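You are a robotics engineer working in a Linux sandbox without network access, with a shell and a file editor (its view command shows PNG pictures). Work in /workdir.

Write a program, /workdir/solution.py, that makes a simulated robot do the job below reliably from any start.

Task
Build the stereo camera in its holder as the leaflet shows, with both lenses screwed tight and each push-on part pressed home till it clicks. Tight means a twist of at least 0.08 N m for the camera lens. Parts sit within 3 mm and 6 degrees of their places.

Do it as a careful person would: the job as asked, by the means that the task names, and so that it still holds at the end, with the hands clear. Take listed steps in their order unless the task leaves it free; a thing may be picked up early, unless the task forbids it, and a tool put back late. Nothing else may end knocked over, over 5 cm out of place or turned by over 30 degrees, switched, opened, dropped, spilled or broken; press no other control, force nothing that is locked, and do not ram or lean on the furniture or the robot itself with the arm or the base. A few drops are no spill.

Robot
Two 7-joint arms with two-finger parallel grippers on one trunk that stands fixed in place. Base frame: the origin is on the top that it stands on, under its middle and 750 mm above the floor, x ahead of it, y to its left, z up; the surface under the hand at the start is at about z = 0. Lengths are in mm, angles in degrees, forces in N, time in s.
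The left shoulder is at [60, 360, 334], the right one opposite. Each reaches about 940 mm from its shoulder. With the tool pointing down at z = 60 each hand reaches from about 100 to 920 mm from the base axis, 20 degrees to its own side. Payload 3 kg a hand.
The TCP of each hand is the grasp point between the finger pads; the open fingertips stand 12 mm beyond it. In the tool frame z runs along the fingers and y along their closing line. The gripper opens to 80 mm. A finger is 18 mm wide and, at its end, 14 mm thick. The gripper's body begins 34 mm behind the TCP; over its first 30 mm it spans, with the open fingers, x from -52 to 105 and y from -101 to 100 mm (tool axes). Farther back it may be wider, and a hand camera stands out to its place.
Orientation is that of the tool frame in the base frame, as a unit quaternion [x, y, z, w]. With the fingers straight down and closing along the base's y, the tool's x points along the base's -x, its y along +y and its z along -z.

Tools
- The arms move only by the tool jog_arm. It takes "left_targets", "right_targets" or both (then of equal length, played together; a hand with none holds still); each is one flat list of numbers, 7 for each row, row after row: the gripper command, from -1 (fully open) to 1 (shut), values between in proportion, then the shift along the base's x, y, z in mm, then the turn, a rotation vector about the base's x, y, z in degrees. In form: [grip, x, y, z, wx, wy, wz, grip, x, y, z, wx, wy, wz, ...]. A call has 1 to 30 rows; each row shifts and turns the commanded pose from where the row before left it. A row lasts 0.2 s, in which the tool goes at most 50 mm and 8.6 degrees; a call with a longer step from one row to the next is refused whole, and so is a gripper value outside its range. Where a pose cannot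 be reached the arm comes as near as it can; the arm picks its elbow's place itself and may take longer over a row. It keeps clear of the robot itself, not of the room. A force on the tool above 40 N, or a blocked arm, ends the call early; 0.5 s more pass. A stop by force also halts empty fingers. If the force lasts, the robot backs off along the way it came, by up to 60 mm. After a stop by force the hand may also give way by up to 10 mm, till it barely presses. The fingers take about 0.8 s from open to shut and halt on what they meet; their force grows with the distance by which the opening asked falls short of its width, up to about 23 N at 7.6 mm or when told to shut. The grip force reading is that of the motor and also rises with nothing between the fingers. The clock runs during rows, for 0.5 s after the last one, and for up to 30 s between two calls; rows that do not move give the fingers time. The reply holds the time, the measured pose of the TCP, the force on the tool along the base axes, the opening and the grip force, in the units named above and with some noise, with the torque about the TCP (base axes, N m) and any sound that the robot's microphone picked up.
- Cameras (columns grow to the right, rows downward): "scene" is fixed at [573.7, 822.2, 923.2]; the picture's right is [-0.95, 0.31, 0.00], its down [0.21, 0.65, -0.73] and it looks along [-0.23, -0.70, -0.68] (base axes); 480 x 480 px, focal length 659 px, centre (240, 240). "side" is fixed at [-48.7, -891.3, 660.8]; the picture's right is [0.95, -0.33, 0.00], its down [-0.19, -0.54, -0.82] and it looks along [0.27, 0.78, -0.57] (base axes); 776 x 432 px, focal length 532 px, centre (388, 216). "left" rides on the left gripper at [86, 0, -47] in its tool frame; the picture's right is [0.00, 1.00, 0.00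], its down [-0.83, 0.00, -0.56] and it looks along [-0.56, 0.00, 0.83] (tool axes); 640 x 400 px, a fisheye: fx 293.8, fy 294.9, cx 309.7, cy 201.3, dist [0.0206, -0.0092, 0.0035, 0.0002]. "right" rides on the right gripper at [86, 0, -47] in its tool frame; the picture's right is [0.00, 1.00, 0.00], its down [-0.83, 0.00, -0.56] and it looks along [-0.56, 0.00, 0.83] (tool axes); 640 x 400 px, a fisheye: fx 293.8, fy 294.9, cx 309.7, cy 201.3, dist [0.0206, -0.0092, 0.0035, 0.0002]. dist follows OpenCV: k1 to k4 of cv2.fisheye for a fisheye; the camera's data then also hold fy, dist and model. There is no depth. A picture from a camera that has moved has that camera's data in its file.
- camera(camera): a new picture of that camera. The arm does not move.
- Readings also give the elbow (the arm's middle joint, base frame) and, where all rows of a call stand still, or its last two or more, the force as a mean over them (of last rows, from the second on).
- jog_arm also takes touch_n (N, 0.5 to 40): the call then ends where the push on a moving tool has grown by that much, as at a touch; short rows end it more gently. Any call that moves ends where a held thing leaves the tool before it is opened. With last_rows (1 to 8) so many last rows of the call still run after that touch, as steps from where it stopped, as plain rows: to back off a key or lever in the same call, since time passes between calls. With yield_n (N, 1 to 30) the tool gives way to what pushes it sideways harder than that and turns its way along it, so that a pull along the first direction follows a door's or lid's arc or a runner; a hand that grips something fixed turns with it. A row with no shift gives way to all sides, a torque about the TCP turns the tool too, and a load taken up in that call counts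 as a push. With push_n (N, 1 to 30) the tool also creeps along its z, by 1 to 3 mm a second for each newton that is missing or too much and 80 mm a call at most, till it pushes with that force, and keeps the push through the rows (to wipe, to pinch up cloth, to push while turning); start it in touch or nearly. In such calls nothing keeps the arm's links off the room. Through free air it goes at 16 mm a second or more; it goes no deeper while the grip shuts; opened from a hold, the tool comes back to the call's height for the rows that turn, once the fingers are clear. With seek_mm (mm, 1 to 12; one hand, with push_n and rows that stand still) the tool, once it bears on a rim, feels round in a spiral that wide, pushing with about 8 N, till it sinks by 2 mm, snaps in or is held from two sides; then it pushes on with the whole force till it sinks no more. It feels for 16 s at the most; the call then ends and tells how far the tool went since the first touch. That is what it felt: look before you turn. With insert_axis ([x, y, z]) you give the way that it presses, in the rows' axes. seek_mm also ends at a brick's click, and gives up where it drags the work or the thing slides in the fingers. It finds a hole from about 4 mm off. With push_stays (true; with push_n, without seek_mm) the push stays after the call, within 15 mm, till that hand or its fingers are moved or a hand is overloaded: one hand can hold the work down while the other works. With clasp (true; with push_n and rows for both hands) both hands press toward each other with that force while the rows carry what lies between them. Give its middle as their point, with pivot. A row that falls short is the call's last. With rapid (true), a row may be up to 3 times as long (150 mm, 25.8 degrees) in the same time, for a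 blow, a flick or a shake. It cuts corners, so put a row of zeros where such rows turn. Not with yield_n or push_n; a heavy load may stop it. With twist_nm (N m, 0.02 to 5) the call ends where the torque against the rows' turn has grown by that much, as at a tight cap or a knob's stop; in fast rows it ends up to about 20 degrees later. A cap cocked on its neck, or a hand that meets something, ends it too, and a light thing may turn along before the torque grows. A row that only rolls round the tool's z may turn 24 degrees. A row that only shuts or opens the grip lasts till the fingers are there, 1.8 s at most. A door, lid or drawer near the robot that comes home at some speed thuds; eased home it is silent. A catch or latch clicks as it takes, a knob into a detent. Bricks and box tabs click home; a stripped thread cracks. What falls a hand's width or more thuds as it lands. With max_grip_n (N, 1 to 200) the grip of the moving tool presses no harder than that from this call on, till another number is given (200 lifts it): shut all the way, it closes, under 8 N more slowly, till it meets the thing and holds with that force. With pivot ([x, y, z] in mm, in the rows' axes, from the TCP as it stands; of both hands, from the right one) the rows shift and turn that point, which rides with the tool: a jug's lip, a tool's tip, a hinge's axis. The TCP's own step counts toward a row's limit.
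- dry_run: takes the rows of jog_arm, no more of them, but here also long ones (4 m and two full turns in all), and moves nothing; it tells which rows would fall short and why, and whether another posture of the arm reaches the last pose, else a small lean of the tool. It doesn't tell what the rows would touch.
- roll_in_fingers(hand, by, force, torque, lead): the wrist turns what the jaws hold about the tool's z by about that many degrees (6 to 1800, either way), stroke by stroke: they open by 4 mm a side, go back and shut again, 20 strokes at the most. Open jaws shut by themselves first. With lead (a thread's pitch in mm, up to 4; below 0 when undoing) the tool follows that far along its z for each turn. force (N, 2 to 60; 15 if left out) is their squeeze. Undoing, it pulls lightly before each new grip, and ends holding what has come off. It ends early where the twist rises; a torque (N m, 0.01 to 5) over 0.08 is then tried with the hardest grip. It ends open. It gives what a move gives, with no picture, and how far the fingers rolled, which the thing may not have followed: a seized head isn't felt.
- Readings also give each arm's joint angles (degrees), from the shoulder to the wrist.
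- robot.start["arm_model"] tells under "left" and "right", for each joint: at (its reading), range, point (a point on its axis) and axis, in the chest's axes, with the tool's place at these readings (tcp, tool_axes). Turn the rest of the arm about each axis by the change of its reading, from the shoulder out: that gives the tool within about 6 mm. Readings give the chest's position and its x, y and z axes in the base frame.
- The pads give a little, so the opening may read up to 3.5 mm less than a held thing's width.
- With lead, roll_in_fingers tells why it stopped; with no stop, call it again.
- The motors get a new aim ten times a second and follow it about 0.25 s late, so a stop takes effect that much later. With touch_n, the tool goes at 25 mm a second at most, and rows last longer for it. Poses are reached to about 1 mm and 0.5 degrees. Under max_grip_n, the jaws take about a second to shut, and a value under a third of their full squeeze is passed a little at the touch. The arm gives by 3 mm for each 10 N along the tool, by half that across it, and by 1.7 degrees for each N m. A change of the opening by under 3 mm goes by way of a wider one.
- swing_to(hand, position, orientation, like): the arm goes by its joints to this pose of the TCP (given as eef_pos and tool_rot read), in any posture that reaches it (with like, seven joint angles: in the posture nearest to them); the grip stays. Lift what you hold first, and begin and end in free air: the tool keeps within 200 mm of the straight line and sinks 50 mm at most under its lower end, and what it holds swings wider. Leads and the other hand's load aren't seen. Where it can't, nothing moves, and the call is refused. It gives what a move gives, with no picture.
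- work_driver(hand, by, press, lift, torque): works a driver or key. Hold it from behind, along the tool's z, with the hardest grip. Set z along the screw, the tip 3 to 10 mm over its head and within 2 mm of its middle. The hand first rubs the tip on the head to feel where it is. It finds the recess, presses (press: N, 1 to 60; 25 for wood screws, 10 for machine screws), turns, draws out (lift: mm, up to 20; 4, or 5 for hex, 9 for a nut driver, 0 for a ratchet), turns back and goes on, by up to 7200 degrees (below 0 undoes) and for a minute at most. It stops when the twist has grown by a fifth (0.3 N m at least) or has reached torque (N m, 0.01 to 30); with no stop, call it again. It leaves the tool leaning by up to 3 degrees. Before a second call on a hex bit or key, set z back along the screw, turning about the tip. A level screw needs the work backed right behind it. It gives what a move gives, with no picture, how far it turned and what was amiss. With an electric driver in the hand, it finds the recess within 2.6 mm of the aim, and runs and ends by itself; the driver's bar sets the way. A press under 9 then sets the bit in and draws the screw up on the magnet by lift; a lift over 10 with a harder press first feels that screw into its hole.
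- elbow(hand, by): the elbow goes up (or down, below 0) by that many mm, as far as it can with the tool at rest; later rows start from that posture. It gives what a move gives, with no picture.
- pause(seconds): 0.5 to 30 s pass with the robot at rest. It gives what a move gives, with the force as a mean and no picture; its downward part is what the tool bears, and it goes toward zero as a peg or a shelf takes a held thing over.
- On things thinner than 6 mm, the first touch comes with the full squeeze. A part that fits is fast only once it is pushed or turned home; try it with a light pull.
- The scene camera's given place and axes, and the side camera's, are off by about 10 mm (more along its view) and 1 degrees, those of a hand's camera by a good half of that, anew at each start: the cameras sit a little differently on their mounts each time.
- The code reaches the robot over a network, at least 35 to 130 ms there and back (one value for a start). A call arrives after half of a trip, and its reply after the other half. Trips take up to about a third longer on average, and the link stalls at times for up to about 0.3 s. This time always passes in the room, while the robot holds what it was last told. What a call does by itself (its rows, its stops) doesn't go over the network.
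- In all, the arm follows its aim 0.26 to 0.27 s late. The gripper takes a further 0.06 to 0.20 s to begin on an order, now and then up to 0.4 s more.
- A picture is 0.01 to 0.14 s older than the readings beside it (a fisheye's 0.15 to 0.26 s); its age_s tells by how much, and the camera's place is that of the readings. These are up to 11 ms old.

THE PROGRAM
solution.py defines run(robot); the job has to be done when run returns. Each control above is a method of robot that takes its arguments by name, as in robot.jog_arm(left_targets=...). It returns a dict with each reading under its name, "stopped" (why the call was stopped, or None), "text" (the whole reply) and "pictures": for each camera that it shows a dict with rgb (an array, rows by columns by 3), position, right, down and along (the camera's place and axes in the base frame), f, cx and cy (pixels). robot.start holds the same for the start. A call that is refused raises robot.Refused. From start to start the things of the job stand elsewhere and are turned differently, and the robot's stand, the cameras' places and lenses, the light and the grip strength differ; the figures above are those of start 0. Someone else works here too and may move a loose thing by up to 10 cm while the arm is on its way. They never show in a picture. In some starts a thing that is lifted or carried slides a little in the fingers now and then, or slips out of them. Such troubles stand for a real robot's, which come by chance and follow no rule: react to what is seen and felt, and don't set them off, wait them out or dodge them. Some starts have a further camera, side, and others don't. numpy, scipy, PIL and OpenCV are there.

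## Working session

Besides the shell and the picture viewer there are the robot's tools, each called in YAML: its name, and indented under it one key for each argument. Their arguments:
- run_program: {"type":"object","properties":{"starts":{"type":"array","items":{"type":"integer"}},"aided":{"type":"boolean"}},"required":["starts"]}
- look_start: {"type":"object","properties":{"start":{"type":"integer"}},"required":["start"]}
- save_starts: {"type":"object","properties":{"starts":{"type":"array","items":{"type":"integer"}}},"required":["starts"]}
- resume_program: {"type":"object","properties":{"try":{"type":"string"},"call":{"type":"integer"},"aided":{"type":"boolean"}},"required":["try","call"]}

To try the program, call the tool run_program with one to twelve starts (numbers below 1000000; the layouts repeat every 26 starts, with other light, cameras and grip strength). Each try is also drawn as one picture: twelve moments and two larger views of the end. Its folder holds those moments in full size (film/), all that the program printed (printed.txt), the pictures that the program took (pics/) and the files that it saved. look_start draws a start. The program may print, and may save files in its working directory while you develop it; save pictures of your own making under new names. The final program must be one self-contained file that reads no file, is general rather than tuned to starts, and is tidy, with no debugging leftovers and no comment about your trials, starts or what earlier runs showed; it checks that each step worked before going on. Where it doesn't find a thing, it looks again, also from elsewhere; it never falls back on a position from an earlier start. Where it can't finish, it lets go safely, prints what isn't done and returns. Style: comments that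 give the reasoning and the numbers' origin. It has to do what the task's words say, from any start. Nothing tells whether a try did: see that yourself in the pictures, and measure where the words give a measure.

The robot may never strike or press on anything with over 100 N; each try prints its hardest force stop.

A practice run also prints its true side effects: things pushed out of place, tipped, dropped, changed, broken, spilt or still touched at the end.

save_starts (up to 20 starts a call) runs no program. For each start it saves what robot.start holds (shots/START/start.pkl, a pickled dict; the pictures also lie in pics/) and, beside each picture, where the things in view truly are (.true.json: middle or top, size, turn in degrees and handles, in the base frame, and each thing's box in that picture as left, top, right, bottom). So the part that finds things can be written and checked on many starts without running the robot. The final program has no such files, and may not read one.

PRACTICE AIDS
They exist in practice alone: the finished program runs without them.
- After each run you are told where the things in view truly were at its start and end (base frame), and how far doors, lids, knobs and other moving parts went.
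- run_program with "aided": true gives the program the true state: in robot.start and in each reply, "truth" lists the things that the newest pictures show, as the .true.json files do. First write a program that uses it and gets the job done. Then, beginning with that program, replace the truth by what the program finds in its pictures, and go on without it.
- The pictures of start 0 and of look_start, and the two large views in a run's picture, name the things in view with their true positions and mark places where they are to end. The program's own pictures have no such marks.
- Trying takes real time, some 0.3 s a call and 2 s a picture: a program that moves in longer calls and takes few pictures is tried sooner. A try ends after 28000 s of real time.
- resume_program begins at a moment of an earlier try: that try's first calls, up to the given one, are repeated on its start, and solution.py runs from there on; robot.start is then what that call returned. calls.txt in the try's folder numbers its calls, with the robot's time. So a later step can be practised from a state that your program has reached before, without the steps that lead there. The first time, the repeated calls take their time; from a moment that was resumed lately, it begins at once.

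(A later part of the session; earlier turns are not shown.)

```bash
cd /workdir; sed -n 1960,2357p solution.py
```

```text
        """The part that is to move next, and its plan."""
        thing, kind, turns = self.thing, self.kind, self.turns(self.thing.place)
        upside_down = tilt_of(thing.place) > 130
        plan = self.by_way_of(turns) if upside_down else self.best(leg[:3] for leg in self.legs(turns, most_puts=6))
        if plan[0] > 2 * AWKWARD * (1 + upside_down):
            end = on_table(kind, thing.place)
            as_it_lies = [Turn(0, grasp, thing.place, end) for grasp in rough_grasps(kind, thing.place)]
            plan = min(plan, self.by_way_of(self.possible(as_it_lies)), key=lambda option: option[0])
        if plan is Planner.NO_PLAN:
            thing, plan = self.planner.unblock(thing, self.rough_picks)
        if plan is Planner.NO_PLAN:
            raise Trouble(f"no hand can stand the fallen {kind.name} up")
        return thing, plan


# ---------------------------------------------------------------------------------------------
# Handling the parts
# ---------------------------------------------------------------------------------------------

SEEN = 0.4                  # the share of its edges that a part shows at least, if it is where it is sought
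PRESSES = (6, 10, 14, 20)   # N; catches take at about 6 N, and parts begin to slide in the fingers at 23 N
PITCH, THREAD = 1.0, 1080.0 # the lens goes in by 1 mm a turn, for three turns
TWIST = 0.14                # N m; well over the 0.08 asked for, well under what a fine thread bears
# Where a marker's stem is tried, in mm toward the camera and across; its hole takes it from about 1 mm off.
PROBES = ((0, 0), (0, 0), (1, 0), (-1, 0), (0, 1), (0, -1), (2, 0), (-2, 0), (1, 2), (1, -2), (-1, -2), (-1, 2))
MOST_LEAN = 14.0            # degrees; leaning further, the stem (5.6 across) jams in the mouth of its hole (6.4)
MOST_MOVES = 150            # the job has 20 moves, and up to twice as many with detours
MOST_LEGS = 12              # to stand a fallen part up; three are enough if nothing goes wrong
MOST_TROUBLES, MOST_REPEATS = 8, 3      # since the last part was fitted: of any kind, and of the same


def fit_in_hand(shot, kind, guess, freedom=2.0):
    """A held part's pose in the tool frame, and the share of its edges that fit. It can slide in the pads' plane."""
    def slid(u):
        return pose(u[0], u[1], u[2], ry=u[3]) @ guess

    found, share = fit([Sighting(shot, kind.shape)], lambda u: [inverse(shot.mount) @ slid(u)],
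                       [freedom, 0.3, freedom, 1.5 * freedom])
    return slid(found), share


def fit_by_height(shot, guess):
    """A held marker's pose in the tool frame, given its height, which settles how far it is from the camera.
    The pads hold its ball, and it swivels about that."""
    level, ball = np.cross(shot.tool[2, :3], (0, 1, 0)), (guess @ MARKER.middle)[:3, 3]

    def swivelled(u):
        return pose(*(ball + u[0] * level + (0, u[1], 0)), *(u[2] * level + (0, u[3], 0))) @ pose(*-ball) @ guess

    found, share = fit([Sighting(shot, MARKER.shape)], lambda u: [inverse(shot.mount) @ swivelled(u)], [2, 0.3, 1, 5])
    return swivelled(found) if share > 0.5 else guess


def sink(hand, goal, kind, entry):
    """Takes a part that has been brought to its pins, peg or hole on down, as far as it goes with a light push."""
    stalls = 0
    while (gap := (hand.tool - goal)[2, 3]) > 2 and stalls < 4 and not hand.latched:
        guided = math.hypot(*hand.force[:2]) > 2.5 or stalls or kind is MARKER      # then the hole knows best
        aim = shifted(hand.tool, z=-gap) if guided else goal
        if hand.feel_toward(shifted(aim, z=max(gap - 14, -2)), 5, 3.0) and (hand.tool - goal)[2, 3] > gap - 1:
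            stalls += 1
            if stalls == 2 and (hand.tool - goal)[2, 3] > 2 and entry and kind is not MARKER and not hand.latched:
                hand.seek(4)
                hand.jog([[hand.command, 0, 0, 0, *turn_between(hand.tool, goal)]])      # that may have tilted the tool


def press_home(hand, forces=PRESSES):
    """Presses harder and harder till the catch is heard, and no more: further pressing can spring it."""
    for force in forces:
        if not hand.latched:
            hand.feel_toward(shifted(hand.tool, z=-8), force, 1.5)
    return hand.latched


class Builder:
    def __init__(self, robot):
        self.bench = Bench(robot)
        self.planner, self.search = Planner(self.bench), Search(self.bench)
        self.troubles = []      # since the last part was fitted
        self.pick = None        # the stance from which the last part was taken
        self.stance = None      # the stance that a hand is in, or on its way to
        self.sought_at = []     # the spots where a lost thing seemed to be, but wasn't seen from close by

    def locate(self, shot, thing):
        """Where the picture shows a part that should be near its place, and the share of its edges that fit."""
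        for turn in (0,) if thing.kind.round else (0, 20, -20):     # it may have turned as it was set down
            place, share = settle([shot], thing.kind, thing.place @ pose(rz=turn), 8, self.bench.screens(thing))
            if not turn or share > best[1]:
                best = place, share
            if share > 0.7:
                break
        return best

    def pick_up(self, thing, stance):
        """Shuts the fingers on a part. Returns False if it isn't quite where the stance was chosen for."""
        hand, kind, place = stance.hand, thing.kind, stance.place
        self.pick = self.stance = stance
        hand.aim_opening(stance.opening)
        self.bench.travel(hand, shifted(stance.tool, z=HOVER), then=stance.leeway)
        if not thing.astray and not thing.seated:
            thing.place, share = self.locate(hand.look(), thing)
            off = apart(thing.place, place)
            if share < (SEEN if off < 4 and kind is not MARKER else 0.62):      # a ball looks alike from all sides
                thing.place = place
                thing.astray = not thing.as_supplied
                self.bench.phantoms.append(Thing(kind, place))
                raise Trouble(f"the {kind.name} is no longer where it was")
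            if off > 4 or abs(wrap(yaw_of(thing.place) - yaw_of(place))) > 6:
                return False
            # This look and the earlier ones are about equally good, and err in different ways.
            thing.place = place = shifted(thing.place, *(place - thing.place)[:3, 3] * 0.5 * (off < 3))
        goal = place @ stance.grasp.tool
        if hand.feel_toward(shifted(goal, z=25), 6, 5) or hand.feel_toward(shifted(goal, z=0.5), 6, 5):
            raise Trouble(f"the fingers met something on their way down to the {kind.name}")
        hand.home_in(goal, 1.0)
        hand.set_opening(0)
        # The pads give by up to 3.5 mm, and a part taken askew may turn square.
        least = min(kind.size) - 6 if stance.grasp.askew else stance.grasp.width - 4.5
        if not least < hand.opening < stance.grasp.width + 2:
            hand.set_opening(stance.opening)
            raise Trouble(f"the fingers didn't close on the {kind.name}")
        # Across the fingers it is they that set the part, more exactly than a picture tells.
        planned = inverse(stance.grasp.tool)
        thing.held = shifted(planned, *(inverse(hand.tool) @ place - planned)[:3, 3] * (1, 0, 1))
        thing.looked, share = fit_in_hand(hand.look(), kind, thing.held, 3.0 if thing.astray else 2.0)
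        if thing.astray and share > 0.6:        # it may have shifted as the pads squared it
            thing.held = thing.looked
        if kind is MARKER and thing.as_supplied:
            self.bench.rack_holes.append(place)
        thing.width, hand.latched = hand.opening, False
        return True

    def check_load(self, hand, thing, shot):
        """Sees how the part sits in the fingers now: it may have slid."""
        if hand.opening < thing.width - 5:
            raise Trouble(f"the {thing.kind.name} is no longer between the fingers")
        down = -hand.tool[2, :3]
        slides = np.array([pose(*(sunk * down + aside * np.cross(down, (0, 1, 0))), ry=pitch)
                           for sunk in range(25) for aside in range(-4, 5) for pitch in (-8, 0, 8)])
        scores = Sighting(shot, thing.kind.shape).search(inverse(shot.mount) @ thing.looked,
                                                         inverse(thing.looked) @ slides @ thing.looked, 1.0)
        looked, share = fit_in_hand(shot, thing.kind, slides[scores.argmax()] @ thing.looked)
        sunk, unmoved = (looked - thing.looked)[:3, 3] @ down, fit_in_hand(shot, thing.kind, thing.looked, 0.05)[1]
        # Another background alone shifts a small part's fit by up to 2 mm; a slide is larger, and goes downward.
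        if share > unmoved + 0.25 and (sunk > 2.4 or thing.kind is COVER):
            thing.held, thing.looked = looked @ inverse(thing.looked) @ thing.held, looked

    def refit(self, shot, thing):
        """How the camera's body, which has some play in its holder, is shifted from where it was thought to be."""
        body = next((t for t in self.bench.things if t.kind is COVER and t.seated), self.bench.holder)
        screens = self.bench.screens(body) + [(thing.kind.shape, shot.tool @ thing.held)]
        found, share = fit([Sighting(shot, body.kind.shape, screens)],
                           lambda u: [inverse(shot.camera) @ body.place @ pose(u[0], u[1], u[2], rz=u[3])],
                           [0.7, 0.7, 0.3, 0.2], (3.0, 2.0, 1.5))
        return body.place @ pose(found[0], found[1], rz=found[3]) @ inverse(body.place) if share > SEEN else np.eye(4)

    def aim(self, thing, put):
        """The tool's pose for a stance, made good for how the part sits in the fingers."""
        return put.tool @ inverse(thing.held @ self.pick.grasp.tool)

    def feed_stem(self, thing, goal, seat, entry):
        """Sets a marker's stem down till it sinks into the hole, and returns the goal as it then turns out.
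        Each touch on the rim swivels the marker by a few degrees, so each try is aimed from a new picture."""
        hand = self.pick.hand
        for toward, across in PROBES:
            shot = hand.look()
            self.check_load(hand, thing, shot)
            thing.held = thing.looked = fit_by_height(shot, thing.held)
            if tilt_of(goal @ thing.held) > MOST_LEAN:
                break
            hole = self.refit(shot, thing) @ seat if seat[2, 3] > RACK_HEIGHT else seat
            goal = shifted(goal, *(hole - goal @ thing.held)[:3, 3])
            aside = pose(rz=yaw_of(goal))[:2, :2] @ (-toward, across)
            hand.home_in(shifted(goal, *aside, entry + 3), 0.5)
            for force in (4, 7):        # the harder push is for a stem that has caught in the hole's mouth
                hand.feel_toward(shifted(hand.tool, z=-8), force, 1.2)
                marker = hand.tool @ thing.held
                depth = hole[2, 3] + entry - MARKER.shape.lowest(marker)
                if not 0.5 < depth < 2.5:
                    break
            if depth >= 2.5:
                # The ball goes over the hole, which swivels the marker upright again.
                hand.feel_toward(shifted(hand.tool, *(marker - marker @ MARKER.middle)[:2, 3]), 8, 1.2)
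                goal = shifted(goal, *(hole @ MARKER.middle - goal @ thing.held @ MARKER.middle)[:3, 3])
                thing.held = inverse(goal) @ hole
                return goal
            # It stands on the rim, which tells its height; but it may have dipped a little into the mouth.
            thing.held = thing.looked = shifted(thing.held, *min(depth, 0.5) * hand.tool[2, :3])
            hand.follow([shifted(hand.tool, z=6)], 10)
        raise Trouble("a tracking marker doesn't find its hole")

    def lower(self, thing, goal, seat, entry):
        """Lowers the held part to its seat, where the tool should be at `goal`; `entry` above that it meets
        its pins, peg or hole. Returns the goal, which may have been made good on the way."""
        hand, kind = self.pick.hand, thing.kind
        hand.home_in(shifted(goal, z=entry + 12), 1.0, 0.3 if kind is COVER else 0.7)
        if kind is MARKER and entry:
            goal = self.feed_stem(thing, goal, seat, entry)
        else:
            for height in (entry + 7, entry + 3):       # each stage makes good the sideways error of the one before
                hand.feel_toward(shifted(goal, z=height), 5)
        sink(hand, goal, kind, entry)
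        return goal

    def let_go(self, thing, opening):
        hand = self.pick.hand
        thing.held, hand.latched = None, False      # from now on a pop is news
        hand.set_opening(opening)
        hand.follow([shifted(hand.tool, z=HOVER)], 25)

    def fit_in(self, thing, put):
        hand, kind, step = put.hand, thing.kind, STEP_OF[thing.kind]
        self.bench.travel(hand, shifted(self.aim(thing, put), z=step.entry + HEADROOM), thing, put.leeway)
        shot = hand.look()
        self.check_load(hand, thing, shot)
        shift = self.refit(shot, thing)
        goal = self.lower(thing, shift @ self.aim(thing, put), put.place, step.entry)
        if (hand.tool - goal)[2, 3] > 1.5 and kind is not LENS and not step.clicks:
            hand.feel_toward(shifted(hand.tool, z=-8), PRESSES[2], 1.5)
        if step.clicks and not press_home(hand):
            raise Trouble(f"the {kind.name} doesn't click")
        gap = (hand.tool - goal)[2, 3]
        if gap > 3 and not hand.latched:
            raise Trouble(f"the {kind.name} stays {gap:.0f} mm above its seat")
        thing.place, thing.seated, thing.astray = shift @ put.place, True, False
        thing.fast = hand.latched and step.clicks
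        self.let_go(thing, put.opening)
        shot = hand.look()
        found, share = fit([Sighting(shot, kind.shape, self.bench.screens(thing))],
                           lambda u: [inverse(shot.camera) @ thing.place @ pose(*u)], [0.4, 0.4, 3, 2, 2, 2])
        if share < 0.5 or abs(found[2]) > 3.5 or math.hypot(found[3], found[4]) > 5:
            self.bench.lose(thing)
            raise Trouble(f"the {kind.name} doesn't look seated")
        self.troubles = []

    def put_down(self, thing, put):
        entry = RACK_DEPTH * (thing.kind is MARKER and tilt_of(put.place) < 1)
        self.bench.travel(put.hand, shifted(self.aim(thing, put), z=HEADROOM + max(entry, 8)), thing, put.leeway)
        self.check_load(put.hand, thing, put.hand.look())
        self.lower(thing, self.aim(thing, put), put.place, entry)
        thing.place = put.place
        self.let_go(thing, put.opening)
        if thing.astray:
            self.bench.lose(thing)
            if not self.search.examine(thing, (put.place @ thing.kind.middle)[:3, 3], laid=True):
                raise Trouble(f"the {thing.kind.name} didn't stay where it was put")

    def carry_out(self, thing, plan):
        """Carries out the first leg of a plan."""
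        if self.pick_up(thing, plan[1]):
            self.stance = put = plan[2]
            if any(np.allclose(put.place[:, 3], seat[:, 3]) for seat in self.bench.seats(STEP_OF[thing.kind])):
                self.fit_in(thing, put)
                thing.seated = len(plan) == 3
            else:
                self.put_down(thing, put)

    def screw_tight(self, lens):
        stance, stroke = self.planner.screwing_stance(lens)
        hand, stops, self.stance = stance.hand, 0, stance

        def roll(by):
            hand.aim_opening(stance.opening)
            hand.follow([stance.tool @ pose(rz=max(0, -by))])
            hand.home_in(stance.tool @ pose(rz=max(0, -by)), 0.8)
            lead = math.copysign(PITCH, by)
            hand.note(hand.robot.roll_in_fingers(hand=hand.name, by=by, force=15, torque=TWIST, lead=lead))
            lens.turned += math.copysign(float(re.search(r"fingers rolled: -?([\d.]+)", hand.reply["text"])[1]), by)
            return "twist" in hand.reply["text"]

        hand.aim_opening(stance.opening)
        self.bench.travel(hand, shifted(stance.tool, z=HOVER))
        if hand.feel_toward(shifted(stance.tool, z=0.5), 6, 5):
            raise Trouble("the fingers met something on their way down to the camera lens")
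        most = lens.turned + 1.6 * THREAD
        while stops < 2 and lens.turned < most:     # the second stop shows that the first wasn't a jolt
            stops = stops + 1 if roll(stroke) else 0
        lens.fast, turned = stops == 2 and lens.turned > 0.8 * THREAD, lens.turned
        while stops == 2 and not lens.fast and lens.turned > -60 and not roll(-stroke):
            pass        # a thread that binds early has started crooked, and is undone
        hand.aim_opening(stance.opening)
        hand.follow([shifted(hand.tool, z=HOVER)], 25)
        if not lens.fast:
            lens.turned = max(0.0, lens.turned)
            self.bench.lose(lens)       # a close look will tell whether it sits in its mount at all
            raise Trouble(f"a camera lens isn't tight after {turned:.0f} degrees")
        lens.place = shifted(lens.place, z=-PITCH * THREAD / 360)

    def mend_catch(self):
        """A catch may have let go. Presses the parts that can be reached, newest first, till one snaps."""
        for step in STEPS[::-1]:
            for thing in [t for t in self.bench.things if t.kind is step.kind and t.seated and step.clicks]:
                square = [grasp for grasp in grasps(thing.kind) if not grasp.askew]
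                for pick in self.planner.best_holds(self.planner.picks(thing, square), 1):
                    self.pick_up(thing, pick)
                    snapped = press_home(pick.hand, PRESSES[:2])
                    self.let_go(thing, pick.opening)
                    if snapped:
                        return

    def next_move(self):
        """Does what is to be done next; tells whether there was anything."""
        bench, planner = self.bench, self.planner
        step = next((step for step in STEPS if bench.empty_seats(step)), None)
        slack = [t for t in bench.things if t.kind is LENS and t.seated and not t.fast]
        # A marker can't be stood up anywhere but in its hole, so it lies till its turn comes.
        strays = [t for t in bench.things if t.astray and (t.kind is not MARKER or step.kind is MARKER)]
        if any(hand.sprung for hand in bench.hands):
            for hand in bench.hands:
                hand.sprung = False
            self.mend_catch()
        elif strays:
            stray = max(strays, key=lambda t: t.kind.shape.lowest(t.place))
            stray.legs += 1
            if stray.legs > MOST_LEGS:
                raise Trouble(f"the fallen {stray.kind.name} can't be brought to stand")
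            self.carry_out(*Rescue(planner, stray).next_move())
        elif bench.lost:
            move = planner.uncover(self.sought_at)
            if move:
                self.carry_out(*move)
            raise Trouble(f"the {bench.lost[0].kind.name} isn't to be found")
        elif slack:
            self.screw_tight(slack[0])
        elif step:
            seats = bench.empty_seats(step)
            # With the lenses the camera grows tall, so whatever it would shut in is moved before the first of them.
            early = planner.room_ahead() if step.kind is LENS and len(seats) == 2 else None
            self.carry_out(*(early or planner.next_move(step.kind, seats)))
        else:
            bench.park_both()
        return bool(strays or slack or step) or any(hand.sprung for hand in bench.hands)

    def put_back(self, thing):
        """Takes the held part back to where it came from, or else sets it down where it is."""
        hand, step = self.pick.hand, STEP_OF[thing.kind]
        goal = self.aim(thing, self.pick)
        try:
            if apart(goal, hand.tool) > 3:
                hand.follow([shifted(hand.tool, z=step.entry + HEADROOM)], 10)       # straight off its pins
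                self.bench.retreat(hand, thing)
                self.bench.travel(hand, shifted(goal, z=HOVER), thing)
                self.lower(thing, goal, thing.place, 0 if thing.astray or not thing.kind.stands_at else RACK_DEPTH)
        except Trouble:
            thing.astray = True
        hand.feel_toward(shifted(hand.tool, z=-hand.tool[2, 3]), 4)
        if thing.astray:
            thing.place = hand.tool @ thing.held
        self.let_go(thing, self.pick.opening)

    def free_hands(self):
        for thing in [t for t in self.bench.things if t.held is not None]:
            hand = self.pick.hand
            if hand.opening < thing.width - 5:
                thing.place, self.stance = hand.tool @ thing.held, None
                self.bench.lose(thing)
            else:
                self.put_back(thing)
        for hand in self.bench.hands:
            self.bench.retreat(hand)

    def build(self):
        """Works till all is done. After any trouble it frees the hands and looks the bench over again."""
        in_doubt = True
        for _ in range(MOST_MOVES):
            try:
                if in_doubt and self.troubles:
                    self.free_hands()
                    if self.stance:
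                        self.stance.hand.mishaps.append(self.stance.tool)
                self.stance = None
                if in_doubt:
                    self.sought_at = self.search.find_lost(self.bench.survey())
                in_doubt = False
                if not self.next_move():
                    print("The stereo camera is built.")
                    return
            except Exception as trouble:        # a refused call or a fit that breaks down calls for the same cure
                print(f"{type(trouble).__name__}: {trouble}.")
                self.troubles.append(str(trouble))
                in_doubt = True
                if len(self.troubles) > MOST_TROUBLES or self.troubles.count(str(trouble)) > MOST_REPEATS:
                    break
        self.give_up()

    def give_up(self):
        try:
            self.free_hands()
        except Exception as trouble:
            print(f"The hands aren't both at rest: {trouble}.")
        for step in STEPS:
            done = sum(t.kind is step.kind and t.seated and (t.fast or t.kind is not LENS) for t in self.bench.things)
            if done < len(step.seats):
                print(f"Not done: {step.kind.name} ({done} of {len(step.seats)} fitted).")


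def run(robot):
    Builder(robot).build()
```

```bash
cd /workdir; grep -r -h -i -E "twist" runs/*/printed.txt | sed -E 's/.*(stopped[^|]{0,160}|fingers rolled.{0,200}).*/\1/' | cut -c1-260 | sort | uniq -c | sort -rn | head -15; echo; for d in runs/040_start2*; do echo -n "$d rolls: "; grep -c roll_in $d/calls.txt; done
```

```text
      5 stopped: the twist at the wrist rose to the torque asked for

runs/040_start246 rolls: 21
runs/040_start247 rolls: 24
runs/040_start248 rolls: 20
runs/040_start249 rolls: 21
runs/040_start250 rolls: 22
runs/040_start251 rolls: 24
runs/040_start252 rolls: 20
runs/040_start253 rolls: 22
runs/040_start254 rolls: 22
runs/040_start255 rolls: 22
runs/040_start256 rolls: 22
runs/040_start257 rolls: 20
```

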